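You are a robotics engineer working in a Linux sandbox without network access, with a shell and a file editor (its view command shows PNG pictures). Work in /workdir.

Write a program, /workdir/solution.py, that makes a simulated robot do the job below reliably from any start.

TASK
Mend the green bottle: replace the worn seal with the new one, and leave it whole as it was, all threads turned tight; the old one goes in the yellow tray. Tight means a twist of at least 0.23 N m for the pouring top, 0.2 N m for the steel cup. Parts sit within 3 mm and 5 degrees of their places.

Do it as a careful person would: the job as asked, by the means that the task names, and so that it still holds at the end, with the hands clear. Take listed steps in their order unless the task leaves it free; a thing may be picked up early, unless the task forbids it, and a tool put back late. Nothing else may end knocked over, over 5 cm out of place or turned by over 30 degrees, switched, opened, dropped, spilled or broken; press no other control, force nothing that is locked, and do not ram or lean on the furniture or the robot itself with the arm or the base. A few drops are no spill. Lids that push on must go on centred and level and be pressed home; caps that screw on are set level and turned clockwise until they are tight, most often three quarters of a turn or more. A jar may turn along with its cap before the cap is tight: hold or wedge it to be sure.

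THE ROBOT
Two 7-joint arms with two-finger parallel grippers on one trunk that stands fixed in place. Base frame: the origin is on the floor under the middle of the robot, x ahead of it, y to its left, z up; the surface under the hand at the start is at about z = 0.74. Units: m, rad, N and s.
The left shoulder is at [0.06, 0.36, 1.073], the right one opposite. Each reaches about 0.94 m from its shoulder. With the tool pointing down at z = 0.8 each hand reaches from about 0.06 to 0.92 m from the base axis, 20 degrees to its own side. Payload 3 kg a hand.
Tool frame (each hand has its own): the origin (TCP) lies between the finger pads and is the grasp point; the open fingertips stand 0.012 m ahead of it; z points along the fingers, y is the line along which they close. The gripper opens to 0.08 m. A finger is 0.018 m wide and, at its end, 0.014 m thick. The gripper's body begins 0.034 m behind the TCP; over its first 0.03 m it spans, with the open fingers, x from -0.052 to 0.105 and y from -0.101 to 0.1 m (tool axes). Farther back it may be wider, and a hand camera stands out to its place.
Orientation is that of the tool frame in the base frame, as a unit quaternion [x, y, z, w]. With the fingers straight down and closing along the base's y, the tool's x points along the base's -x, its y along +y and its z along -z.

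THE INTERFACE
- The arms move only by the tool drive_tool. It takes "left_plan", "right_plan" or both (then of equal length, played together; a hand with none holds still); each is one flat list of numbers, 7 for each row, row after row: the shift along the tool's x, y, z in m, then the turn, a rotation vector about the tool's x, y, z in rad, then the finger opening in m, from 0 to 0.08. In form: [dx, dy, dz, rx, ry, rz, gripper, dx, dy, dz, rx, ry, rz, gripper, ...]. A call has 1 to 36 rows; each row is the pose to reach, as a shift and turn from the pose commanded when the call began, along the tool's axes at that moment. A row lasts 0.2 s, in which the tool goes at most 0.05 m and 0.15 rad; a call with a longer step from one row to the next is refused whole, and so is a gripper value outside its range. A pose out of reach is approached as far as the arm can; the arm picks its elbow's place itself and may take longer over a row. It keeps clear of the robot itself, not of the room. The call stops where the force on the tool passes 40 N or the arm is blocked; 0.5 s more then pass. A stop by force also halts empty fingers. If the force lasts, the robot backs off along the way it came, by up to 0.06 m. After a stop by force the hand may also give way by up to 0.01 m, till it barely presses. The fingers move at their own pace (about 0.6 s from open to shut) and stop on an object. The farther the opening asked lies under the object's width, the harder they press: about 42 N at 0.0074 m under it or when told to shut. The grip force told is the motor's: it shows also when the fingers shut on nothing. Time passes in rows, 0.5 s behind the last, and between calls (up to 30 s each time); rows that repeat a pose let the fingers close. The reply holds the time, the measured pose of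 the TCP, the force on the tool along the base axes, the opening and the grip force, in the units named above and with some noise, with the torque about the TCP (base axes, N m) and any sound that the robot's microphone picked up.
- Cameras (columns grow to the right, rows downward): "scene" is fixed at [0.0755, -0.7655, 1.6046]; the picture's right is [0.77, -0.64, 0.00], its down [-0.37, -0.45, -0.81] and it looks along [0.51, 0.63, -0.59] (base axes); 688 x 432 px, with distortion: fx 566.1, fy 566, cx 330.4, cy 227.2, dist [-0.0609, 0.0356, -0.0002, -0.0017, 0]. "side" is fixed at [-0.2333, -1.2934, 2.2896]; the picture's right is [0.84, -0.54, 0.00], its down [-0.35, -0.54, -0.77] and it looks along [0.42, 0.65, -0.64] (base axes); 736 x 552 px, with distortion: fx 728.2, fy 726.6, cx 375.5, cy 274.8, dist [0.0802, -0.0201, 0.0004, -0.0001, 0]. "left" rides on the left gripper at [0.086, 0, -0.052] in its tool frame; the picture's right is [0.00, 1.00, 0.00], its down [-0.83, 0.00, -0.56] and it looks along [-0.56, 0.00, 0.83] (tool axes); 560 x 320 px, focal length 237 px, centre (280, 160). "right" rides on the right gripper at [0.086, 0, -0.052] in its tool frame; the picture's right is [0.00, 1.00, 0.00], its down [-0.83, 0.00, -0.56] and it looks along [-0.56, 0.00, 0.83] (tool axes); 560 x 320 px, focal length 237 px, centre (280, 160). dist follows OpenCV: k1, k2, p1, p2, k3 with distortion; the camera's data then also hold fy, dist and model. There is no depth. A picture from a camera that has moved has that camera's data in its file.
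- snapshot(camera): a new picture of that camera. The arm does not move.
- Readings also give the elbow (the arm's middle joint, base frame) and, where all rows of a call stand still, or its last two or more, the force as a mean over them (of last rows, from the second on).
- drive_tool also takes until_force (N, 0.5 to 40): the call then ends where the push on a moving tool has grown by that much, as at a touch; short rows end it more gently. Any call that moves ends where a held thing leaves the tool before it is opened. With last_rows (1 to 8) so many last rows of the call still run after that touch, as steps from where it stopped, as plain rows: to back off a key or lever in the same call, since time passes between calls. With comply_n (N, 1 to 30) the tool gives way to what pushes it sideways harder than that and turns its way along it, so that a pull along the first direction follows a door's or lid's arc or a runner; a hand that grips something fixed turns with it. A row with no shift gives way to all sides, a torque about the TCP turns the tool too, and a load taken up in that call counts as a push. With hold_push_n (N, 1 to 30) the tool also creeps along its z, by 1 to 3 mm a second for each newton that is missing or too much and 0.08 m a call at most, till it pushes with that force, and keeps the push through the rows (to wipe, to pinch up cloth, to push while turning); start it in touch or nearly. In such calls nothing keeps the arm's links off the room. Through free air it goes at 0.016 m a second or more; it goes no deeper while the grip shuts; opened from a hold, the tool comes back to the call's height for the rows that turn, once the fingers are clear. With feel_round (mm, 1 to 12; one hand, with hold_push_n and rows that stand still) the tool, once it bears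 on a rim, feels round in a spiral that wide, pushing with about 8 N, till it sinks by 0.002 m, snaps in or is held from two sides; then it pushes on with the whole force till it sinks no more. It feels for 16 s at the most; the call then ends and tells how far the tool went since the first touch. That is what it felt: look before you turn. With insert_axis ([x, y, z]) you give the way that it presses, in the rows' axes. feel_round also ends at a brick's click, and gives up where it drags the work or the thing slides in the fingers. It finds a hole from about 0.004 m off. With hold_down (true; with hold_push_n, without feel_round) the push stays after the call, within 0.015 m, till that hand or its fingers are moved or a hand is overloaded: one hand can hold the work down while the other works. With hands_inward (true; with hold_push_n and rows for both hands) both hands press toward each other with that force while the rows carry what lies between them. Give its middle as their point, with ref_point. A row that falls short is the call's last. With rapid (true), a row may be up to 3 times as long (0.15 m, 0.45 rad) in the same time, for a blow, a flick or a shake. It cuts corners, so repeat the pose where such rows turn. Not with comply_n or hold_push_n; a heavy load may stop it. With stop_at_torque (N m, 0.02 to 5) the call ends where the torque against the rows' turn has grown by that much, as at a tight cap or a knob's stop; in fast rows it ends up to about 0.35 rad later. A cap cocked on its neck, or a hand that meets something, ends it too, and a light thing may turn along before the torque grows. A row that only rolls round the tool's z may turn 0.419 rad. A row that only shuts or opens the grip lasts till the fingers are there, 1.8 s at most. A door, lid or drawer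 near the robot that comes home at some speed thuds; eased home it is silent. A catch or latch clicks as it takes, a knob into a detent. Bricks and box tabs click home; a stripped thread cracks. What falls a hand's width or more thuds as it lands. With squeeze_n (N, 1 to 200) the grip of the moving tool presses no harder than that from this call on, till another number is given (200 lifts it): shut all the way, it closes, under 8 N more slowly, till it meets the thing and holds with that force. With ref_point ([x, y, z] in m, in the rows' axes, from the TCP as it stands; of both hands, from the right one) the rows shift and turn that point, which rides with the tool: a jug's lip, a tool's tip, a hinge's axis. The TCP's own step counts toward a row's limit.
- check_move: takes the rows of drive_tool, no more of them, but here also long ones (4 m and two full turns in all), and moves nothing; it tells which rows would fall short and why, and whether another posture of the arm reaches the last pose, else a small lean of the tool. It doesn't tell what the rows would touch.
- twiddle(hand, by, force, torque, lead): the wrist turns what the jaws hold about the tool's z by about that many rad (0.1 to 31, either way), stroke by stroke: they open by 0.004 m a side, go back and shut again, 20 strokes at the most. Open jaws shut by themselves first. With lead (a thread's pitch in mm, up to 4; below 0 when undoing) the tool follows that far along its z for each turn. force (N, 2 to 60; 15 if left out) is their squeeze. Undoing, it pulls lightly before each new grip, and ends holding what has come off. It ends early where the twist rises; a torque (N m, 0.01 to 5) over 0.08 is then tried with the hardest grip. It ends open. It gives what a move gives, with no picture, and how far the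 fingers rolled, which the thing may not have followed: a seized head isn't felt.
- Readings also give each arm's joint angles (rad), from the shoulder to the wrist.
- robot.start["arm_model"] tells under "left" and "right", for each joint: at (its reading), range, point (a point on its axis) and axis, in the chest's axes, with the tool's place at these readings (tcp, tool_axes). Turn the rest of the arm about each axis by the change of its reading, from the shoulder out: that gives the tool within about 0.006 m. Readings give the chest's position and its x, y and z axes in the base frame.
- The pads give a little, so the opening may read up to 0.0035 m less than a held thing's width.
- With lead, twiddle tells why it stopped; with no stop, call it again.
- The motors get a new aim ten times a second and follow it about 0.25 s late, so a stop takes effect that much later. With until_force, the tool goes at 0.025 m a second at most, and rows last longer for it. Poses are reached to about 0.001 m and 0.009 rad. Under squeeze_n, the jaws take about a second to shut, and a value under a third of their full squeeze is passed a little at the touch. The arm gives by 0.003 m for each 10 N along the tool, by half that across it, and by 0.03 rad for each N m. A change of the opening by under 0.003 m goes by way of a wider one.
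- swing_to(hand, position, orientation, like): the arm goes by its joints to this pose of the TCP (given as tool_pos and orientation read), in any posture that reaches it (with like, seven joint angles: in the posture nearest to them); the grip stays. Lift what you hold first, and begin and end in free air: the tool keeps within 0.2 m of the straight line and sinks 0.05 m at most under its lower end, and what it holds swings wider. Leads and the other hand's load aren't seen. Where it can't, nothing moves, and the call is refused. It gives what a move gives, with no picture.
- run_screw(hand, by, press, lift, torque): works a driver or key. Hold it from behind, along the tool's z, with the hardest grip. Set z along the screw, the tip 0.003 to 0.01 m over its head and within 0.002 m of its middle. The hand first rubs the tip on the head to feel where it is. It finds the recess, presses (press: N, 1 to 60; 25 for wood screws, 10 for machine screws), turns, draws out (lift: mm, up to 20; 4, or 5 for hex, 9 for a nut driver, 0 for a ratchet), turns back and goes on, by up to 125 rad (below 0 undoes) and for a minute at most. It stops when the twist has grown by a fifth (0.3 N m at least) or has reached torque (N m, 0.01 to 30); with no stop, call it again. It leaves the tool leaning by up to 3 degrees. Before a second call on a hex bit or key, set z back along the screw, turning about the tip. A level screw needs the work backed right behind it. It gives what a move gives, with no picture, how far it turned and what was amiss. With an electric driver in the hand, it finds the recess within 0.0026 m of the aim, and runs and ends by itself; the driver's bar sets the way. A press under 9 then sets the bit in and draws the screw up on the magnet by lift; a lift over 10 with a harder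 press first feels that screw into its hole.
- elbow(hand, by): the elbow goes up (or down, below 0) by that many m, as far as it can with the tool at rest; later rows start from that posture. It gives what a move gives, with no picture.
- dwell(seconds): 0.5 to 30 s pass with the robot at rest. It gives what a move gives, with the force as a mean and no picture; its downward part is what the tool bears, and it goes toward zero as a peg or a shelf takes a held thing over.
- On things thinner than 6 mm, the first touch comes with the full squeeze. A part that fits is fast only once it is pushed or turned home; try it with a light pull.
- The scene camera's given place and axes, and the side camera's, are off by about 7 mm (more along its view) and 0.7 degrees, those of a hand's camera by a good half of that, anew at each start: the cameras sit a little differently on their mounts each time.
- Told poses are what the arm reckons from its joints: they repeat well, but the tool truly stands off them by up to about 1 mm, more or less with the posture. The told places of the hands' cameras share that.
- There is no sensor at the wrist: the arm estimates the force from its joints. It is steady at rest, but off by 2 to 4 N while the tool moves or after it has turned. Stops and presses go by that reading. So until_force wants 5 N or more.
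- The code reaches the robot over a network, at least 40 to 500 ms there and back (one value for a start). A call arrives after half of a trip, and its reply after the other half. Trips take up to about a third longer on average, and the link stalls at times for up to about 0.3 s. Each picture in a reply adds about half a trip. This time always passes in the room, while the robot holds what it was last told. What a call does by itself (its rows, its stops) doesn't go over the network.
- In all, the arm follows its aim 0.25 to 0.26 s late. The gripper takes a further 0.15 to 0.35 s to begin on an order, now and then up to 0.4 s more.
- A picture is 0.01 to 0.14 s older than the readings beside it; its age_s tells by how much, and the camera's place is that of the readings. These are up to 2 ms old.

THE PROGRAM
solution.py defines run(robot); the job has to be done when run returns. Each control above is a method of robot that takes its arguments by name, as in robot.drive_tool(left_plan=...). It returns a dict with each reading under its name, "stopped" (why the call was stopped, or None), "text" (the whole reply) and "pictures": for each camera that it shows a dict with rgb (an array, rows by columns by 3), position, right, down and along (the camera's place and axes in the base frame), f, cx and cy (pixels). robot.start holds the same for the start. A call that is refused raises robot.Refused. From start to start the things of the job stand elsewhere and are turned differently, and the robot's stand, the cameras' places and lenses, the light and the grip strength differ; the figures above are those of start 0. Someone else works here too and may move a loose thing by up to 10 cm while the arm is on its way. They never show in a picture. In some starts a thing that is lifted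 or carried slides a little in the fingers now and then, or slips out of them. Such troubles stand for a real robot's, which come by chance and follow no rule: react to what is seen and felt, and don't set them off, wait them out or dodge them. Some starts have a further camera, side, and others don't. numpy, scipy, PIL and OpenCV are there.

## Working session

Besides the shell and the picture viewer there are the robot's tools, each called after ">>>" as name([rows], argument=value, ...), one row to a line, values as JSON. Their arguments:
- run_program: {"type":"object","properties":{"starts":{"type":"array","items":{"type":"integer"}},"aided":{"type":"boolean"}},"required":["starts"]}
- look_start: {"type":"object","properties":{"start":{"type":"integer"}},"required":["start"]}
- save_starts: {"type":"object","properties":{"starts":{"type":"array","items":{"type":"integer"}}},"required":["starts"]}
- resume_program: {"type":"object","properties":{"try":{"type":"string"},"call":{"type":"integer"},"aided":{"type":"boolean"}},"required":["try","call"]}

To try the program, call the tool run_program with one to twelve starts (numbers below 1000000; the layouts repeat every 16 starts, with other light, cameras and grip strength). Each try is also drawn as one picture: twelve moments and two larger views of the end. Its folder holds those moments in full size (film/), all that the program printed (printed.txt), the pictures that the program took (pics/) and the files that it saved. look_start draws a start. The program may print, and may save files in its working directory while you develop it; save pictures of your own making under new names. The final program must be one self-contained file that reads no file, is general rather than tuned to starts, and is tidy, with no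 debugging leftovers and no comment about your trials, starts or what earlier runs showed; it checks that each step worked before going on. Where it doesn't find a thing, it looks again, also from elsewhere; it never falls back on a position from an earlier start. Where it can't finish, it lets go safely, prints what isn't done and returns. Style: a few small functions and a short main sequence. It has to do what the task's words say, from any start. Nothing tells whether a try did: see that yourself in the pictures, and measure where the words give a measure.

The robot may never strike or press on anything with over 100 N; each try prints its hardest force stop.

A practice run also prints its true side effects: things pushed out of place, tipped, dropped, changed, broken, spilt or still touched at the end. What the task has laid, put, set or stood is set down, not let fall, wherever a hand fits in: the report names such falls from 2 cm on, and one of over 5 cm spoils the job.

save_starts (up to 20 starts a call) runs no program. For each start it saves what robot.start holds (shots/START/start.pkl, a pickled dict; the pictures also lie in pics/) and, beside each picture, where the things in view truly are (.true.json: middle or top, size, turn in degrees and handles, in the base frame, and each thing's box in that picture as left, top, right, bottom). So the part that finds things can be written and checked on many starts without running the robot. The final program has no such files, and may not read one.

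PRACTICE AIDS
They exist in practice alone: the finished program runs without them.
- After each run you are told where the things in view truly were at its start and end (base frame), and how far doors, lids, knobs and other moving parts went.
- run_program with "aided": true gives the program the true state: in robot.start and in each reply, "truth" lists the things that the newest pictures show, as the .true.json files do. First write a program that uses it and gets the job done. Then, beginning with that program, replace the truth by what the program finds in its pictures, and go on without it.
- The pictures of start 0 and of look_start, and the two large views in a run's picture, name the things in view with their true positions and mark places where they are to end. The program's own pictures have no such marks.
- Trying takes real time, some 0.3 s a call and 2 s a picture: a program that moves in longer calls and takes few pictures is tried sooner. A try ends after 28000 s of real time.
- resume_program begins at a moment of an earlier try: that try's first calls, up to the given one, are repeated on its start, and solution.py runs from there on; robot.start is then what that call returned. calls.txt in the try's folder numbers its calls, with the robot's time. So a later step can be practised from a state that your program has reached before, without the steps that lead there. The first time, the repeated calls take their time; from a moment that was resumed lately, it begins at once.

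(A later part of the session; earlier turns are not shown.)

```bash
cd /workdir && cat src/c_job.py
```

```text
# ---------------------------------------------------------------- the bench

THREAD, RISE = 2 * math.tau, 0.006      # a cap's whole thread: its angle and its height
STROKE = math.radians(110)
SQUEEZE = 25
LEAST_GAP = 0.002
HOLD_LEAN = math.radians(-85)
SIDE_AIM = aim_at((0.45, -0.3, TABLE + 0.27), math.radians(245), HOLD_LEAN)
SIDE_POSTURE = (-0.25, 0.15, 0.1, 2.6, 1.8, 1.35, 0.38)


class Bench:
    """The two hands and what is known of the things on the table."""

    def __init__(self, robot):
        readings = dict(robot.start)
        self.worker, self.holder = Hand(robot, readings, "left", 1), Hand(robot, readings, "right", -1)
        self.upright_posture = self.holder.read("joint angles").tolist()
        self.loose = {BOTTLE: None, NEW_SEAL: None}             # poses; None till a thing is found
        self.fitted = {WORN_SEAL: 0, TOP: THREAD, CUP: THREAD}  # on the bottle, and how far screwed on
        self.tray = self.room = self.clutter = self.home = None
        self.decoys = []                                        # places where a thing only seemed to be
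        self.mishaps = 0

    def known(self, but=None):
        return {shape: pose for shape, pose in self.loose.items() if pose is not None and shape is not but}

    def obstacles(self, hand, but, near):
        """Balls on all that the hand has to keep clear of round this place."""
        other = self.holder if hand is self.worker else self.worker
        rim = np.linspace(self.tray, np.roll(self.tray, 1, axis=0), 20) - 0.003 * UP
        found = [balls(self.clutter, 0.003), balls(rim, 0.003), other.bulk(other.aim(), OPEN)]
        found = np.vstack(found + [bulk_of(shape, pose) for shape, pose in self.known(but).items()])
        return found[np.linalg.norm(found[:, :2] - near[:2], axis=1) < 0.45]

    def outermost(self):
        """The cap that is on the outside of the bottle, or its neck."""
        return next((cap for cap in (CUP, TOP) if cap in self.fitted), NECK)

    def work_yaw(self):
        """The worker's yaw at the bottle, with its camera on the side away from the holder."""
        return self.holder.aim()[5] - math.tau


def bulk_of(shape, pose):
    wall = [at(pose, pose[2] + height) + (shape.radius - 0.004) * heading(angle)
            for height in np.arange(shape.height - 0.004, 0, -0.01) for angle in np.arange(0, math.tau, 0.35)]
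    return balls(wall, 0.004)


def survey(bench, both=True):
    """Look over the table for the tray and all things that are missing; with both hands, map it too."""
    aside = (0.2, 0.2, 0.32, 0.1)[bench.mishaps % 4]
    if both:
        withdraw_holder(bench)
    views = bench.worker.look_round(aside) + (bench.holder.look_round(aside) if both else [])
    for shape in [shape for shape, pose in bench.loose.items() if pose is None]:
        pose, score = spot(shape, views, np.arange(0.3, 1.0, 0.005), np.arange(-0.65, 0.65, 0.005), TABLE,
                           [*bench.known().values(), *bench.decoys])
        bench.loose[shape] = pose if score > 0.42 else None
    tray = find_tray(views)
    bench.tray = bench.tray if tray is None else tray
    if bench.tray is None or bench.loose[BOTTLE] is None:
        raise Mishap("the tray or the bottle isn't seen")
    if both:
        bench.room, clutter = map_table(views)
        for place, radius in [(pose, 0.045) for pose in bench.known().values()] + [(bench.tray.mean(axis=0), 0.09)]:
            clutter = clutter[np.linalg.norm(clutter[:, :2] - place[:2], axis=1) > radius]
        bench.clutter = clutter


def find(bench, shape):
    """The pose of a loose thing; a missing one is looked for with the free hand first, then with both."""
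    for both in (False, True):
        if bench.loose[shape] is None:
            survey(bench, both)
    if bench.loose[shape] is None:
        raise Mishap(f"the {shape.name} isn't seen")
    return bench.loose[shape]


def recheck(bench, hand, shape):
    """A close look at a loose thing; a mishap if it isn't where it was thought to be."""
    view, before, span = hand.look(), bench.loose[shape], np.arange(-0.12, 0.12, 0.003)
    guess, _ = spot(shape, [view], before[0] + span, before[1] + span, before[2], bench.known(shape).values())
    spread = (0.004, 0.004, 0, 0, 0) if shape is BOTTLE else (0.004, 0.004, 0.003, 0.08, 0.08)
    pose, likeness = measure(shape, view, guess, spread)
    if likeness < 0.45:
        bench.loose[shape] = None
        bench.decoys = bench.decoys[-2:] + [before]
        raise Mishap(f"the {shape.name} isn't where it was")
    if pose[2] < TABLE + 0.003:
        pose[2] = TABLE
    bench.loose[shape] = pose
    if apart(pose, before) > 0.012:
        raise Mishap(f"the {shape.name} lies {apart(pose, before):.3f} m from where it was")
    return pose


# ---------------------------------------------------------------- holding the bottle

def side_aim(bottle, azimuth):
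    return aim_at(at(bottle, TABLE + BOTTLE.grip) - 0.002 * heading(azimuth), azimuth + math.pi, HOLD_LEAN)


def choose_azimuth(bench, bottle):
    """The direction from which the holder gets at the bottle best."""
    holder, obstacles, options = bench.holder, bench.obstacles(bench.holder, BOTTLE, bottle), []
    for change in np.radians(np.arange(-24, 25, 6)):
        azimuth = holder.bearing(bottle) + math.radians(38) + change
        path = [shifted(side_aim(bottle, azimuth), -back * heading(azimuth)) for back in np.arange(0, 0.12, 0.022)]
        gap = holder.clearance(path, OPEN, obstacles)
        if gap > LEAST_GAP:
            options.append((0.01 / gap + 2 * abs(change) + 0.2 * bench.mishaps * RANDOM.random(), azimuth))
    if not options:
        raise Mishap("there is no room to take hold of the bottle")
    return min(options)[1]


def hold_bottle(bench):
    """Grip the bottle from the side, and bring it within the worker's reach."""
    holder = bench.holder
    if holder.load is BOTTLE:
        return
    bench.worker.park()
    azimuth = choose_azimuth(bench, find(bench, BOTTLE))
    if holder.aim()[3] > -1:
        holder.travel(aim_at(SIDE_AIM))
        holder.swing(SIDE_AIM, SIDE_POSTURE)
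    holder.open()
    holder.travel(shifted(side_aim(bench.loose[BOTTLE], azimuth), -0.11 * heading(azimuth)))
    for back in (0.06, 0):
        bottle = recheck(bench, holder, BOTTLE)
        holder.go(shifted(side_aim(bottle, azimuth), -back * heading(azimuth)), step=0.012)
    if not holder.grip(BOTTLE, 200):
        raise Mishap("the bottle isn't in the hand")
    holder.load = BOTTLE
    bench.home = bottle if bench.home is None else bench.home
    make_room(bench)


def slide_bottle(bench, place):
    holder, shift = bench.holder, at(place - bench.loose[BOTTLE][:len(place)], 0)
    if np.linalg.norm(shift) > 0.003:
        start, bench.loose[BOTTLE] = holder.aim(), upright(place, TABLE)
        holder.go(shifted(start, 0.002 * UP), shifted(start, shift + 0.002 * UP), shifted(start, shift), step=0.008)


def slide_is_clear(bench, shift):
    holder, bottle = bench.holder, bench.loose[BOTTLE]
    obstacles, shares = bench.obstacles(holder, BOTTLE, bottle), (0.33, 0.67, 1)
    swept = np.vstack([bulk_of(BOTTLE, bottle[:3] + share * shift) for share in shares])
    path = [shifted(holder.aim(), share * shift) for share in shares]
    return min(gap_between(swept, obstacles), holder.clearance(path, OPEN, obstacles)) > LEAST_GAP


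def make_room(bench, crowded=None):
    """Slide the held bottle as little as will do: into the worker's reach, and away from a crowded part."""
    bottle, span = bench.loose[BOTTLE], np.linspace(-0.14, 0.14, 29)
    for shift in sorted(grid(span, span, [0]).reshape(-1, 3), key=np.linalg.norm):
        place = bottle[:3] + shift
        suits = apart(place, bench.worker.shoulder) < 0.765 and (crowded is None or apart(place, crowded) > 0.15)
        if suits and (np.linalg.norm(shift) < 0.001 or slide_is_clear(bench, shift)):
            return slide_bottle(bench, place)
    raise Mishap("there is no room to move the bottle")


def release_bottle(bench):
    """Open the holder if it is down at the bottle, and take it back and up."""
    holder = bench.holder
    here = holder.aim()
    if here[3] < -1 and here[2] < TRAVEL_HEIGHT - 0.01:
        bottle, ahead = bench.loose[BOTTLE], heading(here[5] - math.pi)
        back = 0 if bottle is None else np.clip(0.07 - (bottle[:3] - here[:3]) @ ahead, 0, 0.08)
        holder.open()
        holder.go(shifted(here, -back * ahead), step=0.015)
        holder.go(raised(holder.aim()))


def withdraw_holder(bench):
    """Take the holder out of the way, with its fingers pointing down."""
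    release_bottle(bench)
    if bench.holder.aim()[3] < -1:
        bench.holder.travel(SIDE_AIM)
        bench.holder.swing(aim_at(SIDE_AIM), bench.upright_posture)
    bench.holder.park()


# ---------------------------------------------------------------- picking and putting

def opening_for(part):
    return 2 * part.radius + 0.012


def grip_aim(part, pose, yaw, lean):
    """The aim that has the tips of the pads round a part, clear of what it lies on."""
    tips = aim_at(at(pose, pose[2] + part.grip - 0.007 + 0.004 * abs(math.sin(lean))), yaw, lean)
    return shifted(tips, -turn_of(tips).apply([0.009 * math.sin(lean), 0, 0.007]))


def best_grip(bench, hand, part, pose, level=0.0):
    """The cost and aim of the roomiest way to have the hand round a part, leaning as near to level as can be."""
    obstacles, best = bench.obstacles(hand, part, pose), (math.inf, None)
    for swing in np.radians(np.arange(-100, 191, 15)):
        yaw = hand.bearing(pose) - hand.side * swing
        cost = 0.15 * abs(swing - 0.8) + 3 * abs(heading(yaw + math.pi / 2)[:2] @ pose[3:])
        cost += 0.15 * min(bench.mishaps, 3) * RANDOM.random()
        for lean in np.radians([0, 10, -10, 18, -18, 24, -24, 30, -30, 38, -38]):
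            aim = grip_aim(part, pose, yaw, level + lean)
            if cost + 2.5 * abs(lean) < best[0]:
                gap = hand.clearance([aim, backed(aim, 0.035), backed(aim, 0.07)], opening_for(part), obstacles)
                if gap > LEAST_GAP and cost + 2.5 * abs(lean) + 0.01 / gap < best[0]:
                    best = cost + 2.5 * abs(lean) + 0.01 / gap, aim
    return best


def choose_grip(bench, part):
    """The hand and aim to pick a loose part with; the holder, then the bottle, make way if they must."""
    pose = find(bench, part)
    if bench.holder.load is BOTTLE:
        cost, aim = best_grip(bench, bench.worker, part, pose)
        if cost < 2.5:
            return bench.worker, aim
    for crowded in (False, True):
        if crowded:
            hold_bottle(bench)
            make_room(bench, pose)
        withdraw_holder(bench)
        bench.worker.park()
        options = [(*best_grip(bench, hand, part, pose), hand) for hand in (bench.worker, bench.holder)]
        cost, aim, hand = min(options, key=lambda option: option[0])
        if cost < 3 or (aim is not None and (crowded or apart(pose, bench.loose[BOTTLE]) > 0.14)):
            return hand, aim
    raise Mishap(f"there is no room to pick up the {part.name}")


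def pick(bench, part):
    """Lift a loose part from the table; returns the hand that has it."""
    hand, aim = choose_grip(bench, part)
    hand.open(opening_for(part))
    hand.travel(backed(aim, 0.07))
    aim = grip_aim(part, recheck(bench, hand, part), aim[5], aim[3])
    hand.go(backed(aim, 0.03))
    aim = grip_aim(part, recheck(bench, hand, part), aim[5], aim[3])
    hand.go(backed(aim, 0.025), aim, step=0.003, until_force=8)
    if np.linalg.norm((hand.aim() - aim)[:3]) > 0.006:
        raise Mishap(f"the fingers didn't get round the {part.name}")
    if not hand.grip(part, SQUEEZE):
        raise Mishap(f"the {part.name} isn't in the hand")
    hand.load = part
    del bench.loose[part]
    hand.go(backed(hand.aim(), 0.04), step=0.015)
    return hand


def lower(hand, pose, place, clear):
    """Centre the load, now at this pose, over a place and let it down; returns the aim that would have it there."""
    end = shifted(hand.aim(), place[:3] - pose[:3])
    hand.go(shifted(end, clear * UP), step=0.005)
    hand.go(shifted(end, clear * UP), shifted(end, -0.003 * UP), step=0.002, until_force=7)
    if not hand.holds(hand.load):
        raise Mishap(f"the {hand.load.name} left the fingers")
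    return end


def put_down(bench, hand, place, aim):
    part = hand.load
    hand.travel(shifted(aim, 0.03 * UP))
    end = lower(hand, hand.see_load(), place, 0.009)
    if hand.aim()[2] > end[2] + 0.012:
        raise Mishap(f"the {part.name} didn't reach the table")
    hand.open(opening_for(part))
    bench.loose[part] = place
    hand.go(backed(hand.aim(), 0.07), step=0.02)
    recheck(bench, hand, part)


def put_aside(bench, hand):
    """Set the load on a free place at the worker's side of the bottle."""
    bottle, level = bench.loose[BOTTLE], hand.aim()[3]
    wish = (0.44, max(bottle[1] + 0.17, 0.12))
    shunned = [(bottle, 0.17), (bench.tray.mean(axis=0), 0.15)] + [(pose, 0.11) for pose in bench.known().values()]
    for place in sorted(bench.room, key=lambda place: apart(place, wish)):
        place = upright(place, TABLE)
        free = place[0] > 0.39 and place[1] > bottle[1] + 0.08 and all(apart(place, p) > r for p, r in shunned)
        if free and all(each.reaches(aim_at(place)) for each in (hand, bench.worker)):
            _, aim = best_grip(bench, hand, hand.load, place, level)
            if aim is not None and abs(aim[3] - level) < 0.01:
                return put_down(bench, hand, place, aim)
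    raise Mishap(f"there is no room to put down the {hand.load.name}")


# ---------------------------------------------------------------- working on the bottle

def sight_bottle(bench):
    """Look down on the held bottle and note its axis; tells whether what should be outermost sits in place."""
    worker, shape, axis = bench.worker, bench.outermost(), bench.loose[BOTTLE]
    guess = upright(axis, TABLE + shape.seat)
    worker.open()
    worker.travel(aim_at(at(axis, guess[2] + shape.height + 0.045), bench.work_yaw()))
    pose, likeness = measure(shape, worker.look(), guess, (0.003, 0.003, 0 if shape is NECK else 0.002, 0, 0))
    if likeness < (0.22 if shape is CUP else 0.55) or apart(pose, axis) > 0.008:
        return False
    bench.loose[BOTTLE] = upright(pose, TABLE)
    return abs(pose[2] - guess[2]) < 0.003


def regrip(bench, part, yaw, squeeze):
    """Grip a part on the bottle anew at this yaw; if it isn't there, it counts as missing."""
    worker = bench.worker
    height = TABLE + part.seat + part.grip
    if part.tight:
        height += RISE * np.clip(1 - bench.fitted[part] / THREAD, 0, 1)
    if worker.opening == 0:
        worker.open(opening_for(part))
    above = at(bench.loose[BOTTLE], max(worker.aim()[2], height))
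    worker.go(aim_at(above, worker.aim()[5]), aim_at(above, yaw), turn=0.39)
    if above[2] > height + 0.003:
        worker.open(opening_for(part))
        worker.go(aim_at(at(above, height), yaw), step=0.006)
    if not worker.grip(part, squeeze):
        del bench.fitted[part]
        bench.loose[part] = None
        raise Mishap(f"the {part.name} isn't on the bottle")


def screw(bench, cap, angle, **options):
    """Turn the gripped cap clockwise by the angle, following its thread; tells whether it was stopped."""
    start = bench.worker.aim()
    stopped = bench.worker.go(start - angle * np.array([0, 0, RISE / THREAD, 0, 0, 1]), **options)
    bench.fitted[cap] += start[5] - bench.worker.aim()[5]
    return stopped


def take_off(bench, part):
    """Unscrew a part as far as need be and lift it off; a light pull tells whether it is free."""
    hold_bottle(bench)
    sight_bottle(bench)
    worker, yaw = bench.worker, bench.work_yaw()
    for _ in range(14 if part.tight else 3):
        if part.tight:
            regrip(bench, part, yaw - STROKE / 2, 200)
            screw(bench, part, -STROKE, turn=0.39)
        else:
            regrip(bench, part, yaw, SQUEEZE)
        if bench.fitted[part] <= 0 and not worker.go(shifted(worker.aim(), 0.04 * UP), step=0.003, until_force=12):
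            worker.load = part
            del bench.fitted[part]
            return worker
    raise Mishap(f"the {part.name} doesn't come off")


def seat(bench, part):
    """Carry the part in the worker's hand to the bottle and let it down on its seat, or on its thread."""
    worker, below = bench.worker, bench.outermost()
    rim = TABLE + below.seat + below.height
    place = at(bench.loose[BOTTLE], TABLE + part.seat + (RISE if part.tight else 0))
    worker.travel(aim_at(at(place, rim + 0.018 + part.grip), bench.work_yaw() + (STROKE / 2 if part.tight else 0)))
    pose = worker.see_load()
    if tilt(pose) > 3.5:
        raise Mishap(f"the {part.name} hangs askew in the fingers")
    end = lower(worker, pose, place, rim + 0.005 - place[2])
    if worker.aim()[2] > end[2] + 0.0025:
        worker.go(worker.aim(), worker.aim(), hold_push_n=8, feel_round=3)
    if abs(worker.aim()[2] - end[2]) > 0.0035 or not worker.holds(part):
        raise Mishap(f"the {part.name} doesn't go down on its seat")
    worker.load, bench.fitted[part] = None, 0


def felt_twist(bench):
    """The clockwise twist between the two hands, with the offsets of their readings still in it."""
    bench.worker.call("dwell", seconds=0.5)
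    return (bench.worker.read("wrist_torque")[2] - bench.holder.read("wrist_torque")[2]) / 2


def test_twist(bench, cap, squeeze):
    """The twist that the cap bears when turned on a little. The fingers slip before its thread is strained."""
    regrip(bench, cap, bench.work_yaw() + 0.15, squeeze)
    screw(bench, cap, 0.3, turn=0.08)
    loaded = felt_twist(bench)
    bench.worker.open(opening_for(cap))
    return loaded - felt_twist(bench)


def tighten(bench, cap):
    """Screw a seated cap down till two tests in a row find it well over tight."""
    squeeze = 22
    for _ in range(14):
        midway = STROKE / 2 < bench.fitted[cap] < THREAD - 1.2 * STROKE
        stopped = screw(bench, cap, STROKE, turn=0.39 if midway else 0.13, stop_at_torque=0.45)
        if stopped or bench.fitted[cap] > THREAD:
            twists = []
            while len(twists) < 2 and all(twist > 1.35 * cap.tight for twist in twists):
                twists.append(test_twist(bench, cap, squeeze))
            if min(twists) > 1.35 * cap.tight:
                return min(twists)
            squeeze += 3 * (bench.fitted[cap] > THREAD)
        regrip(bench, cap, bench.work_yaw() + STROKE / 2, squeeze)
    raise Mishap(f"the {cap.name} doesn't get tight")


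# ---------------------------------------------------------------- the steps

def take(bench, part):
    return take_off(bench, part) if part in bench.fitted else pick(bench, part)


def lay_aside(bench, part):
    put_aside(bench, take(bench, part))


def tray_aim(bench, part):
    """The middle of the tray's floor and the worker's aim for it; the holder makes way if it must."""
    place = upright(bench.tray.mean(axis=0), TABLE + TRAY_FLOOR)
    cost, aim = best_grip(bench, bench.worker, part, place)
    if cost > 4:
        withdraw_holder(bench)
        cost, aim = best_grip(bench, bench.worker, part, place)
    if aim is None:
        raise Mishap("there is no room for the hand at the tray")
    return place, aim


def in_tray(bench, part):
    return part in bench.loose and apart(find(bench, part), bench.tray.mean(axis=0)) < 0.035


def discard(bench, part):
    if in_tray(bench, part):
        return
    if take(bench, part) is not bench.worker:
        raise Mishap(f"the {part.name} has to change hands")
    _, aim = tray_aim(bench, part)
    bench.worker.travel(raised(aim))
    tray = find_tray([bench.worker.look()])
    if tray is None:
        put_aside(bench, bench.worker)
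        survey(bench)
        raise Mishap("the tray wasn't seen from above")
    bench.tray = tray
    put_down(bench, bench.worker, *tray_aim(bench, part))
    if not in_tray(bench, part):
        raise Mishap(f"the {part.name} isn't in the tray")


def put_on(bench, part):
    if part in bench.fitted:
        lay_aside(bench, part)
    find(bench, part)
    hold_bottle(bench)
    if not sight_bottle(bench):
        raise Mishap(f"the {bench.outermost().name} isn't seen in its place")
    if pick(bench, part) is not bench.worker or bench.holder.load is None or abs(bench.worker.aim()[3]) > 0.05:
        raise Mishap(f"the {part.name} has to be laid ready first")
    seat(bench, part)
    if part.tight:
        print(f"The {part.name} bears a twist of {tighten(bench, part):.2f} N m.")
    bench.worker.open(opening_for(part))
    if not sight_bottle(bench):
        raise Mishap(f"the {part.name} isn't seen in its place")


def stand_clear(bench):
    """Bring the bottle back to where it stood and take the hands away."""
    bench.worker.park()
    if bench.holder.load is BOTTLE and slide_is_clear(bench, at(bench.home - bench.loose[BOTTLE], 0)):
        slide_bottle(bench, bench.home)
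    release_bottle(bench)


def free_hands(bench):
    """After a mishap: set down what is still held, and note what has gone from the fingers."""
    if bench.holder.load is None or not bench.holder.holds(BOTTLE):
        release_bottle(bench)
    for hand in (bench.worker, bench.holder):
        part = hand.load
        if part is not BOTTLE and part and hand.holds(part):
            hand.go(raised(hand.aim()), step=0.01)
            put_aside(bench, hand)
        elif part is not BOTTLE:
            if part and bench.holder.load is BOTTLE and apart(hand.aim(), bench.loose[BOTTLE]) < 0.02:
                bench.fitted[part] = 0
            elif part:
                bench.loose[part] = None
            hand.open(max(hand.opening, min(hand.read("grip_width") + 0.012, OPEN)))
            hand.go(raised(hand.aim()), step=0.02)


def persist(bench, step, *parts):
    """Do a step, starting it afresh after each mishap; tells whether it got done."""
    for bench.mishaps in range(10):
        try:
            if bench.mishaps:
                free_hands(bench)
            step(bench, *parts)
            return True
        except Mishap as mishap:
            print(f"Trying again: {mishap}.")
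    return False


STEPS = (
    ("find the things", survey),
    ("lay the new seal ready", lay_aside, NEW_SEAL),
    ("take off the steel cup", lay_aside, CUP),
    ("take off the pouring top", lay_aside, TOP),
    ("put the worn seal in the tray", discard, WORN_SEAL),
    ("fit the new seal", put_on, NEW_SEAL),
    ("screw on the pouring top", put_on, TOP),
    ("screw on the steel cup", put_on, CUP),
)


def run(robot):
    bench = Bench(robot)
    for number, (_, *step) in enumerate(STEPS):
        if not persist(bench, *step):
            print("Not done:", "; ".join(name for name, *_ in STEPS[number:]))
            persist(bench, free_hands)
            break
    else:
        print("The bottle is mended.")
    persist(bench, stand_clear)
```

```bash
cd /workdir && cat dev/hooks.py dev/lg.sh dev/t_plan.py; ls runs/014_start0 | head -30
```

```text
# ================================================================ dev logging (not in the final program)
import json, sys, time, functools
np.set_printoptions(precision=4, suppress=True, linewidth=170)
_TR, _META, _ST = {}, [], {}
_TN = {"bottle": "vacuum bottle", "neck": "vacuum bottle"}
_HALF = {"new seal": 0.005, "worn seal": 0.005, "pouring top": 0.015, "steel cup": 0.0255, "bottle": 0.0685, "neck": 0.0685 - 0.115}
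def _t(): return "%6.1f" % _ST["bench"].worker.readings["time_s"]
def _true(shape):
    t = _TR.get(_TN.get(shape.name, shape.name))
    return None if not t or not t.get("centre") else (np.array(t["centre"]) - _HALF[shape.name] * UP, t.get("tilt"), t.get("yaw"))
def _err(shape, pose):
    t = _true(shape)
    return "" if t is None else "err %s tilt %.1f/%s" % (((pose[:3] - t[0]) * 1e3).round(1), tilt(pose), t[1])
_call = Hand.call
def call(self, control, **a):
    s = _call(self, control, **a); b = _ST["bench"]; r = self.readings
    loads = [_TN.get(h.load.name, h.load.name) for h in (b.worker, b.holder) if h.load]
    for th in r.pop("truth", None) or []:
        n, p = th["name"], th.get("centre")
        if n in _TR and p and _TR[n].get("centre") and n not in loads and np.linalg.norm(np.array(p) - _TR[n]["centre"]) > 0.005:
            print(_t(), "      ** moved", n, _TR[n]["centre"], "->", p, "tilt", th.get("tilt"))
        _TR[n] = th
    if self.load and _true(self.load) is not None:
        t = _true(self.load); here = self.aim(); rel = turn_of(here).inv().apply(t[0] - here[:3]); old = _ST.get(self.name)
        if old is None or old[2] is not self.load or np.linalg.norm(rel - old[0]) > 0.002 or abs(t[1] - old[1]) > 1:
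            print(_t(), "      ++ in hand", self.load.name, (rel * 1e3).round(1), "tilt", t[1], "at", here[:3]); _ST[self.name] = rel, t[1], self.load
    extra = [l[:230] for l in r["text"].split("\n") if l and not l.startswith(("time_s", "left", "right", "chest"))] if control != "snapshot" else []
    if extra: print(_t(), "      >>", self.name, extra, "F", self.read("ft_force"), "p", self.read("tool_pos"))
    if control == "snapshot":
        f = sys._getframe(); names = []
        while f: names.append(f.f_code.co_name); f = f.f_back
        _META.append(dict(tag="/".join(n for n in names[1:12] if n not in ("shoot", "look", "w", "persist", "run", "_run"))[:60], hand=self.name, t=r["time_s"], p=list(self.read("tool_pos")), q=list(self.read("orientation")), w=float(self.read("grip_width")), truth={k: {x: v.get(x) for x in ("centre", "yaw", "tilt")} for k, v in _TR.items()}))
        json.dump(_META, open("meta.json", "w"))
    return s
Hand.call = call
def _wrap(name, show, owner=None):
    f = getattr(owner, name) if owner else globals()[name]
    def w(*a, **k):
        out = f(*a, **k); msg = show(out, *a)
        if msg: print(_t(), "   ", name, msg, flush=True)
        return out
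    setattr(owner, name, w) if owner else globals().__setitem__(name, w)
_deg = lambda aim: None if aim is None else (np.degrees(aim[[3, 5]]).round(0).tolist())
_wrap("measure", lambda o, sh, *a: "%s %s like %.2f %s" % (sh.name, o[0][:3], o[1], _err(sh, o[0])))
_wrap("spot", lambda o, sh, v, *a: len(v) > 1 and "%s %s score %.2f %s" % (sh.name, o[0][:2], o[1], _err(sh, o[0])))
_wrap("find_tray", lambda o, v: "%s true %s" % (None if o is None else o.mean(0)[:2], (_TR.get("scrap tray") or {}).get("top")))
_wrap("see_load", lambda o, h: "%s hang %.1f tilt %.1f %s" % (h.load.name, (h.aim()[2] - o[2]) * 1e3, tilt(o), _err(h.load, o)), Hand)
_wrap("grip", lambda o, h, sh, sq: (not o or sys._getframe(2).f_code.co_name != "regrip") and "%s %s %s w %.4f f %.1f" % (h.name, sh.name, o, h.read("grip_width"), h.read("grip_force")), Hand)
_wrap("best_grip", lambda o, b, h, p, pose, *a: "%s %s %s cost %.2f lean,yaw %s" % (h.name, p.name, pose[:2], o[0], _deg(o[1])))
_wrap("choose_azimuth", lambda o, b, p: "%.0f (bearing %.0f)" % (math.degrees(o), math.degrees(b.holder.bearing(p))))
_wrap("slide_bottle", lambda o, b, p: "%s" % p[:2])
def _lowered(o, h, pose, place, clear):
    t, bt = _true(h.load), _true(BOTTLE)
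    return "%s off %s F %s" % (h.load.name, ((h.aim() - o)[:3] * 1e3).round(1), h.read("ft_force")) + ("" if t is None else " true %s tilt %s to bottle %s" % (t[0], t[1], ((t[0] - bt[0])[:2] * 1e3).round(1)))
_wrap("lower", _lowered)
def _state(b, cap):
    t, bt = _true(cap), _true(BOTTLE)
    return "wound %.0f Tz %.2f %.2f F %s" % (math.degrees(b.fitted[cap]), b.worker.read("wrist_torque")[2], b.holder.read("wrist_torque")[2], b.worker.read("ft_force")) + ("" if t is None else " true z %.4f yaw %s tilt %s bottle z %.4f yaw %s" % (t[0][2], t[2], t[1], bt[0][2], bt[2]))
_wrap("screw", lambda o, b, cap, ang: "%s %s" % (o, _state(b, cap)))
_wrap("test_twist", lambda o, b, cap, sq: "%.2f at %s" % (o, sq))
_persist = persist
def persist(bench, step, *parts):
    _ST["bench"] = bench; print(_t(), "STEP", step.__name__, [p.name for p in parts], "cpu %.0f" % time.process_time(), flush=True)
    return _persist(bench, step, *parts)
#!/bin/sh
# condensed log
grep -v "hardest press" $1/printed.txt | sed -e "s/the commanded pose.*']/']/; s/the commanded pose.*\"\]/]/; s/stopped in row/row/; s/the force on the tool changed by as much as was asked/FORCE/; s/the torque grew by the amount asked/TORQUE/; s/  */ /g" | cut -c1-190
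import sys,types,time,pickle,math; sys.path[:0]=['dev']
from data import *
import full as S
ims=[]
for run in sorted(glob.glob('runs/013_*')):
    k=int(run.split('start')[1]); st=pickle.load(open(f'shots/{k%16}/start.pkl','rb'))
    b=S.Bench(types.SimpleNamespace(start=st)); d=load(run,['survey'])
    b.worker.readings.update(left_tool_pos=[0.42,0.5,1.08],right_tool_pos=[0.42,-0.5,1.08])
    def lr(h):
        def f(aside):
            A=[a for a in d if a['hand']==h.name]; e=np.median([S.calibrate(a['pic'],S.CAMERA_EYE,S.CAMERA_AXES,0.08) for a in A],0)
            return [S.View(a['pic'],a['p']+a['R'].apply(S.CAMERA_EYE+e[:3]),a['R'].apply(S.CAMERA_AXES)) for a in A]
        return f
    b.worker.look_round=lr(b.worker); b.holder.look_round=lr(b.holder); S.withdraw_holder=lambda b:None
    t=time.time(); S.survey(b); t1=time.time()-t; t=time.time()
    o='%d bottle %s seal %s'%(k%16,b.loose[S.BOTTLE][:2].round(3),b.loose[S.NEW_SEAL][:2].round(3))
    for h in (b.worker,b.holder):
        c,a=S.best_grip(b,h,S.NEW_SEAL,b.loose[S.NEW_SEAL]); o+=' | %s %.2f %s'%(h.name,c,None if a is None else np.degrees(a[[3,5]]).round(0))
    t2=time.time()-t; del b.loose[S.NEW_SEAL]; B=b.loose[S.BOTTLE]
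    az=S.choose_azimuth(b,B); aim=S.side_aim(B,az); b.worker.readings.update(right_tool_pos=aim[:3],right_orientation=S.turn_of(aim).as_quat()); b.holder.yaw=aim[5]
    o+=' | az %.0f (%.0f)'%(math.degrees(az),math.degrees(az-b.holder.bearing(B)))
    def sl(b,p): global o; o+=' slide %s'%(p[:2]-B[:2]).round(3)
    S.slide_bottle=sl
    try: S.make_room(b)
    except S.Mishap as e: o+=' '+str(e)
    c,a=S.best_grip(b,b.worker,S.WORN_SEAL,S.upright(b.tray.mean(0),0.744)); o+=' | tray %.2f %s'%(c,None if a is None else np.degrees(a[[3,5]]).round(0))
    print(o,len(b.clutter),'%.1f %.1f'%(t1,t2),flush=True)
    C=b.clutter; H=np.zeros((87,142)); ij=np.round((C[:,:2]-(0.2,-0.7))/0.01).astype(int); np.maximum.at(H,(ij[:,0],ij[:,1]),C[:,2]-0.73)
    im=cv2.applyColorMap((H/0.26*255).astype('uint8'),cv2.COLORMAP_TURBO)[...,::-1].copy(); im[H==0]=0
    ij=np.round((b.room[:,:2]-(0.2,-0.7))/0.01).astype(int); im[ij[:,0],ij[:,1]]=90
    ims.append(cv2.resize(im[::-1,::-1],None,fx=3,fy=3,interpolation=cv2.INTER_NEAREST))
tile(ims,3,'/tmp/z.png')
calls.txt
film
film.png
meta.json
pics
printed.txt
solution.py
```

```bash
cd /workdir && dev/lg.sh runs/014_start11
```

```text
 0.0 STEP survey [] cpu 1
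 29.3 spot bottle [ 0.645 -0.07 ] score 0.75 err [1. 1. 0.5] tilt 0.0/0
 29.3 spot new seal [0.78 0. ] score 0.67 err [0. 2. 0.] tilt 0.0/0
 29.3 find_tray [0.6922 0.1221] true [0.695, 0.124, 0.744]
 29.3 STEP lay_aside ['new seal'] cpu 9
 38.6 best_grip left new seal [0.78 0. ] cost 1.02 lean,yaw [10.0, -2.0]
 38.6 best_grip right new seal [0.78 0. ] cost 3.27 lean,yaw [-38.0, 137.0]
 45.7 measure new seal [ 0.7794 -0.0026 0.7401] like 0.79 err [-0.6 -0.6 0.1] tilt 0.5/0
 48.1 measure new seal [ 0.779 -0.0024 0.74 ] like 0.84 err [-1. -0.4 -0. ] tilt 0.3/0
 51.4 ** moved steel cup [0.644, -0.071, 0.881] -> [0.649, -0.074, 0.881] tilt 2
Trying again: the fingers didn't get round the new seal.
 61.9 best_grip left new seal [ 0.779 -0.0024] cost 1.09 lean,yaw [10.0, -2.0]
 61.9 best_grip right new seal [ 0.779 -0.0024] cost 3.60 lean,yaw [-38.0, 136.0]
 68.8 measure new seal [ 0.779 -0.002 0.7403] like 0.77 err [-1. 0. 0.3] tilt 1.5/0
 71.1 measure new seal [ 0.7792 -0.0024 0.74 ] like 0.84 err [-0.8 -0.4 -0. ] tilt 0.3/0
Trying again: the fingers didn't get round the new seal.
 84.9 best_grip left new seal [ 0.7792 -0.0024] cost 1.30 lean,yaw [10.0, -2.0]
 84.9 best_grip right new seal [ 0.7792 -0.0024] cost 3.76 lean,yaw [-38.0, 136.0]
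 91.7 measure new seal [ 0.7786 -0.0024 0.7403] like 0.81 err [-1.4 -0.4 0.3] tilt 0.9/0
 94.0 measure new seal [ 0.7792 -0.0023 0.74 ] like 0.84 err [-0.8 -0.3 -0. ] tilt 0.4/0
Trying again: the fingers didn't get round the new seal.
 107.5 best_grip left new seal [ 0.7792 -0.0023] cost 1.30 lean,yaw [10.0, -2.0]
 107.5 best_grip right new seal [ 0.7792 -0.0023] cost 3.96 lean,yaw [-38.0, 136.0]
 114.3 measure new seal [ 0.7789 -0.0023 0.7402] like 0.81 err [-1.1 -0.3 0.2] tilt 1.6/0
 116.8 measure new seal [ 0.7791 -0.0023 0.7399] like 0.83 err [-0.9 -0.3 -0.1] tilt 0.4/0
Trying again: the fingers didn't get round the new seal.
 130.6 best_grip left new seal [ 0.7791 -0.0023] cost 1.27 lean,yaw [10.0, -2.0]
 130.6 best_grip right new seal [ 0.7791 -0.0023] cost 3.74 lean,yaw [-38.0, 136.0]
 137.5 measure new seal [ 0.7786 -0.0023 0.7401] like 0.78 err [-1.4 -0.3 0.1] tilt 1.6/0
 140.0 measure new seal [ 0.7791 -0.0023 0.7401] like 0.85 err [-0.9 -0.3 0.1] tilt 0.2/0
Trying again: the fingers didn't get round the new seal.
 153.6 best_grip left new seal [ 0.7791 -0.0023] cost 1.07 lean,yaw [10.0, -2.0]
 153.6 best_grip right new seal [ 0.7791 -0.0023] cost 3.88 lean,yaw [-38.0, 136.0]
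 160.5 measure new seal [ 0.7783 -0.0023 0.7405] like 0.77 err [-1.7 -0.3 0.5] tilt 1.8/0
 162.9 measure new seal [ 0.7788 -0.0025 0.7403] like 0.83 err [-1.2 -0.5 0.3] tilt 0.7/0
Trying again: the fingers didn't get round the new seal.
 177.3 best_grip left new seal [ 0.7788 -0.0025] cost 1.30 lean,yaw [10.0, -17.0]
 177.3 best_grip right new seal [ 0.7788 -0.0025] cost 3.94 lean,yaw [-38.0, 136.0]
 185.2 measure new seal [ 0.779 -0.0023 0.7401] like 0.80 err [-1. -0.3 0.1] tilt 0.7/0
 187.6 measure new seal [ 0.7792 -0.0026 0.74 ] like 0.84 err [-0.8 -0.6 -0. ] tilt 0.4/0
 192.0 grip left new seal True w 0.0516 f 24.8
 193.2 ++ in hand new seal [ 3.2 0.1 15.7] tilt 0 at [ 0.7734 -0.0002 0.794 ]
 193.2 best_grip left new seal [0.44 0.12] cost 0.19 lean,yaw [10.0, -37.0]
 198.0 see_load new seal hang 15.3 tilt 0.5 err [-0.5 0.2 -0.2] tilt 0.5/1
 202.2 lower new seal off [0.6 0.1 0.3] F [-0.9 0.1 1.1] true [0.441 0.12 0.74 ] tilt 0 to bottle [-206. 193.]
 205.8 measure new seal [0.4403 0.12 0.7402] like 0.85 err [-0.7 -0. 0.2] tilt 0.6/0
 205.8 STEP lay_aside ['steel cup'] cpu 19
 209.7 choose_azimuth 64 (bearing 26)
 218.8 measure bottle [ 0.6471 -0.0669 0.74 ] like 0.71 err [0.1 6.1 0.5] tilt 0.0/0
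 221.8 measure bottle [ 0.646 -0.0695 0.74 ] like 0.68 err [-1. 3.5 0.5] tilt 0.0/0
 225.5 grip right bottle True w 0.0594 f 25.2
 225.5 slide_bottle [ 0.646 -0.0695]
 231.9 measure steel cup [ 0.6452 -0.0713 0.8561] like 0.40 err [0.2 0.7 0.6] tilt 0.0/0
 240.7 screw False wound 610 Tz -0.27 0.11 F [-2.9 -1.1 -0.3] true z 0.8565 yaw 12.0 tilt 0 bottle z 0.7405 yaw -98.0
 246.8 screw False wound 499 Tz -0.19 0.04 F [ 1.2 -1.5 -0.1] true z 0.8575 yaw 123.0 tilt 0 bottle z 0.7405 yaw -98.0
 253.4 screw False wound 389 Tz -0.20 0.10 F [-1.4 -1.1 0.1] true z 0.8585 yaw -127.0 tilt 0 bottle z 0.7405 yaw -98.0
 259.7 screw False wound 279 Tz -0.26 0.02 F [-0.2 0.7 -0.1] true z 0.8585 yaw -17.0 tilt 0 bottle z 0.7405 yaw -99.0
 265.9 screw False wound 168 Tz -0.30 0.12 F [-0.3 0.2 1.9] true z 0.8595 yaw 93.0 tilt 0 bottle z 0.7405 yaw -99.0
 272.4 screw False wound 59 Tz -0.24 -0.01 F [-2.8 0.4 2.3] true z 0.8605 yaw -157.0 tilt 0 bottle z 0.7405 yaw -99.0
 278.9 screw False wound -52 Tz -0.19 0.01 F [-0.4 -0.1 0.4] true z 0.8615 yaw -47.0 tilt 0 bottle z 0.7405 yaw -99.0
 282.3 ** moved steel cup [0.646, -0.071, 0.887] -> [0.646, -0.071, 0.927] tilt 0
 282.3 best_grip left steel cup [0.44 0.23] cost 0.15 lean,yaw [-0.0, -69.0]
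 285.6 ++ in hand steel cup [-0.8 0.3 33.7] tilt 1 at [0.4393 0.2306 0.8042]
 286.7 see_load steel cup hang 34.1 tilt 0.3 err [-0.2 -0.2 -0.2] tilt 0.3/1
 290.7 lower steel cup off [ 0.8 -0.4 -0.4] F [ 0.6 -1. 5.8] true [0.44 0.23 0.7405] tilt 0 to bottle [-205. 302.]
 295.4 measure steel cup [0.4401 0.2303 0.7405] like 0.98 err [0.1 0.3 1. ] tilt 0.7/0
 295.4 STEP lay_aside ['pouring top'] cpu 21
 301.2 measure pouring top [ 0.645 -0.0718 0.8653] like 0.84 err [ 0. -0.8 0.3] tilt 0.0/0
 310.0 screw False wound 610 Tz 0.04 0.02 F [ 0.4 -0.8 0. ] true z 0.8660 yaw 11.0 tilt 0 bottle z 0.7405 yaw -99.0
 316.3 screw False wound 500 Tz -0.05 0.00 F [ 2.8 -0.2 -0.2] true z 0.8670 yaw 121.0 tilt 0 bottle z 0.7405 yaw -99.0
 322.7 screw False wound 390 Tz 0.04 0.18 F [ 1.2 -0.4 -0.1] true z 0.8680 yaw -129.0 tilt 0 bottle z 0.7405 yaw -99.0
 329.1 screw False wound 280 Tz -0.01 0.10 F [ 0.4 -0.8 -0.2] true z 0.8690 yaw -19.0 tilt 0 bottle z 0.7405 yaw -99.0
 336.0 screw False wound 170 Tz -0.06 0.05 F [ 0.7 0.4 -0.8] true z 0.8700 yaw 91.0 tilt 0 bottle z 0.7405 yaw -100.0
 342.6 screw False wound 59 Tz -0.07 -0.04 F [ 1.3 -0.2 0. ] true z 0.8710 yaw -158.0 tilt 0 bottle z 0.7405 yaw -100.0
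 348.8 screw False wound -51 Tz 0.01 0.06 F [ 2. 0.1 -1.1] true z 0.8710 yaw -48.0 tilt 1 bottle z 0.7405 yaw -100.0
 352.1 ** moved pouring top [0.644, -0.07, 0.886] -> [0.645, -0.071, 0.927] tilt 1
 352.1 best_grip left pouring top [0.43 0.01] cost 0.26 lean,yaw [0.0, -93.0]
 354.9 ++ in hand pouring top [ 1.7 0.3 19.5] tilt 0 at [0.4287 0.0103 0.7895]
 356.0 see_load pouring top hang 19.3 tilt 0.5 err [-0.1 -1. 0.1] tilt 0.5/0
 360.1 lower pouring top off [0.2 0.1 0. ] F [-0.2 -0.2 -0.8] true [0.43 0.011 0.74 ] tilt 0 to bottle [-215. 82.]
 363.6 measure pouring top [0.4296 0.01 0.7395] like 0.91 err [-0.4 -1. -0.5] tilt 1.1/0
 363.6 STEP discard ['worn seal'] cpu 22
 369.2 measure neck [ 0.6452 -0.0721 0.855 ] like 1.00 err [ 0.2 -0.1 -0.5] tilt 0.0/0
 378.9 ** moved worn seal [0.646, -0.072, 0.861] -> [0.646, -0.071, 0.901] tilt 0
 378.9 best_grip left worn seal [0.6922 0.1221] cost 0.69 lean,yaw [0.0, -71.0]
 381.7 ++ in hand worn seal [ 1. 0.2 12.1] tilt 0 at [0.6921 0.122 0.9601]
 382.7 find_tray [0.6935 0.124 ] true [0.695, 0.124, 0.744]
 382.7 best_grip left worn seal [0.6935 0.124 ] cost 0.70 lean,yaw [0.0, -70.0]
 386.0 see_load worn seal hang 12.5 tilt 0.7 err [ 0.2 -0.6 0. ] tilt 0.7/0
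 389.9 lower worn seal off [ 0.7 -0.4 -0.2] F [-1.5 0.4 5.6] true [0.694 0.124 0.744] tilt 0 to bottle [ 49. 196.]
 393.9 measure worn seal [0.6925 0.1227 0.7431] like 0.86 err [-0.5 -1.3 -0.9] tilt 1.5/0
 393.9 STEP put_on ['new seal'] cpu 23
 399.7 measure neck [ 0.6452 -0.0729 0.855 ] like 1.00 err [ 0.2 -0.9 -0.5] tilt 0.0/0
 399.7 best_grip left new seal [0.4403 0.12 ] cost 0.61 lean,yaw [0.0, -52.0]
 405.5 measure new seal [0.4406 0.1188 0.7396] like 0.83 err [-0.4 -1.2 -0.4] tilt 2.1/0
 407.8 measure new seal [0.4405 0.1197 0.74 ] like 0.88 err [-0.5 -0.3 -0. ] tilt 1.1/0
 412.5 grip left new seal True w 0.0510 f 25.0
 413.7 ++ in hand new seal [-0.1 0.5 14. ] tilt 0 at [0.4406 0.1197 0.794 ]
 418.3 see_load new seal hang 13.4 tilt 1.4 err [ 0.5 -0.5 0.6] tilt 1.4/1
 421.8 lower new seal off [ 0.6 -0. 20.3] F [-0.9 0.3 1. ] true [ 0.646 -0.073 0.875] tilt 1 to bottle [ 1. -1.]
 430.2 measure neck [ 0.6448 -0.0733 0.855 ] like 1.00 err [-0.2 -1.3 -0.5] tilt 0.0/0
 430.2 STEP put_on ['pouring top'] cpu 25
 433.5 measure neck [ 0.6448 -0.0733 0.855 ] like 1.00 err [-0.2 -1.3 -0.5] tilt 0.0/0
 433.5 best_grip left pouring top [0.4296 0.01 ] cost 0.23 lean,yaw [0.0, -78.0]
 438.7 measure pouring top [0.4299 0.01 0.7396] like 0.93 err [-0.1 -1. -0.4] tilt 0.6/0
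 441.0 measure pouring top [0.4304 0.0103 0.7395] like 0.98 err [ 0.4 -0.7 -0.5] tilt 0.4/0
 445.9 grip left pouring top True w 0.0508 f 24.9
 447.1 ++ in hand pouring top [ 0.6 0.1 19.7] tilt 0 at [0.4301 0.0106 0.7987]
 451.1 see_load pouring top hang 19.3 tilt 0.6 err [-0.3 0.4 0.3] tilt 0.6/1
 454.9 lower pouring top off [0.1 0.6 0.2] F [-0.8 1.3 4.5] true [ 0.645 -0.073 0.871] tilt 0 to bottle [ 0. -1.]
 458.5 screw False wound 110 Tz -0.35 0.09 F [-2. 3. 6.3] true z 0.8700 yaw -173.0 tilt 0 bottle z 0.7405 yaw -101.0
 464.8 screw False wound 220 Tz -0.25 0.07 F [-5.3 2.7 1.5] true z 0.8690 yaw 77.0 tilt 0 bottle z 0.7405 yaw -101.0
 472.0 screw False wound 330 Tz -0.41 0.14 F [-5.2 3.4 2.9] true z 0.8690 yaw -34.0 tilt 1 bottle z 0.7405 yaw -101.0
 478.6 screw False wound 440 Tz -0.28 0.01 F [-6.8 2.2 3.8] true z 0.8680 yaw -144.0 tilt 1 bottle z 0.7405 yaw -101.0
 485.4 screw False wound 550 Tz -0.41 0.08 F [-5.1 1.2 2.3] true z 0.8670 yaw 105.0 tilt 1 bottle z 0.7405 yaw -102.0
 493.0 screw False wound 660 Tz -0.45 0.11 F [-8.8 2.9 2.3] true z 0.8660 yaw -6.0 tilt 1 bottle z 0.7405 yaw -104.0
 503.4 screw False wound 770 Tz -0.07 -0.23 F [-0.6 3.2 1.4] true z 0.8650 yaw -78.0 tilt 0 bottle z 0.7405 yaw -105.0
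 508.9 screw False wound 786 Tz 0.06 -0.48 F [ 2.2 0.7 -0.3] true z 0.8650 yaw -79.0 tilt 0 bottle z 0.7405 yaw -106.0
 512.1 test_twist 0.45 at 22
 515.8 screw False wound 803 Tz 0.10 -0.36 F [ 0. -0.3 3.7] true z 0.8650 yaw -82.0 tilt 0 bottle z 0.7405 yaw -108.0
 519.5 test_twist 0.38 at 22
The pouring top bears a twist of 0.38 N m.
 523.8 measure pouring top [ 0.6456 -0.0708 0.8654] like 0.97 err [-0.4 -0.8 0.4] tilt 0.0/0
 523.8 STEP put_on ['steel cup'] cpu 27
 527.2 measure pouring top [ 0.6456 -0.0708 0.865 ] like 0.96 err [-0.4 -0.8 -0. ] tilt 0.0/0
 527.2 best_grip left steel cup [0.4401 0.2303] cost 0.10 lean,yaw [0.0, -69.0]
 533.0 measure steel cup [0.4404 0.2296 0.7401] like 0.99 err [ 0.4 -0.4 0.6] tilt 0.2/0
 535.2 measure steel cup [0.4406 0.2297 0.7401] like 0.99 err [ 0.6 -0.3 0.6] tilt 0.1/0
 540.1 grip left steel cup True w 0.0589 f 24.3
 541.2 ++ in hand steel cup [ 0.3 -0.3 33.9] tilt 0 at [0.4405 0.23 0.8134]
 545.6 see_load steel cup hang 33.7 tilt 0.4 err [0.1 0.7 0.9] tilt 0.4/0
 552.7 lower steel cup off [-0.1 -0.1 1. ] F [ 0.7 0.2 -0.6] true [ 0.646 -0.071 0.8615] tilt 0 to bottle [ 0. -1.]
 556.3 screw False wound 110 Tz -0.29 0.08 F [-2.4 0.1 1. ] true z 0.8605 yaw -157.0 tilt 0 bottle z 0.7405 yaw -107.0
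 562.5 screw False wound 220 Tz -0.42 0.01 F [-2.6 -0.2 0.4] true z 0.8595 yaw 93.0 tilt 0 bottle z 0.7405 yaw -107.0
 568.5 screw False wound 330 Tz -0.13 0.15 F [-3.5 -0.5 -0.1] true z 0.8585 yaw -17.0 tilt 0 bottle z 0.7405 yaw -107.0
 574.6 screw False wound 440 Tz -0.14 0.06 F [-0.8 0.3 3.2] true z 0.8575 yaw -128.0 tilt 0 bottle z 0.7405 yaw -107.0
 580.7 screw False wound 550 Tz -0.35 0.03 F [ 0.7 -0.5 -0.2] true z 0.8565 yaw 122.0 tilt 0 bottle z 0.7405 yaw -107.0
 586.5 screw False wound 660 Tz -0.28 0.05 F [-2.4 0.9 1.3] true z 0.8555 yaw 12.0 tilt 0 bottle z 0.7405 yaw -107.0
 595.7 screw False wound 769 Tz -0.07 -0.24 F [-0.8 2.2 4.1] true z 0.8555 yaw -69.0 tilt 1 bottle z 0.7405 yaw -128.0
 602.1 screw False wound 787 Tz -0.12 -0.27 F [-4.7 1.1 2.5] true z 0.8555 yaw -70.0 tilt 0 bottle z 0.7405 yaw -129.0
 606.1 test_twist 0.05 at 22
 610.0 screw True wound 788 Tz -0.17 0.21 F [1.8 1.9 0.5] true z 0.8555 yaw -70.0 tilt 1 bottle z 0.7405 yaw -130.0
 615.6 screw False wound 804 Tz 0.48 -0.44 F [-2. 1.9 2.3] true z 0.8555 yaw -80.0 tilt 0 bottle z 0.7405 yaw -139.0
 619.4 test_twist 0.66 at 25
 623.1 screw False wound 820 Tz 0.06 -0.27 F [-2.6 0.7 1.6] true z 0.8555 yaw -82.0 tilt 0 bottle z 0.7405 yaw -140.0
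 626.4 test_twist 0.31 at 25
The steel cup bears a twist of 0.31 N m.
 630.7 measure steel cup [ 0.6472 -0.0674 0.8566] like 0.39 err [0.2 0.6 1.1] tilt 0.0/0
The bottle is mended.
 630.7 STEP stand_clear [] cpu 29
 635.2 slide_bottle [ 0.646 -0.0695]
```

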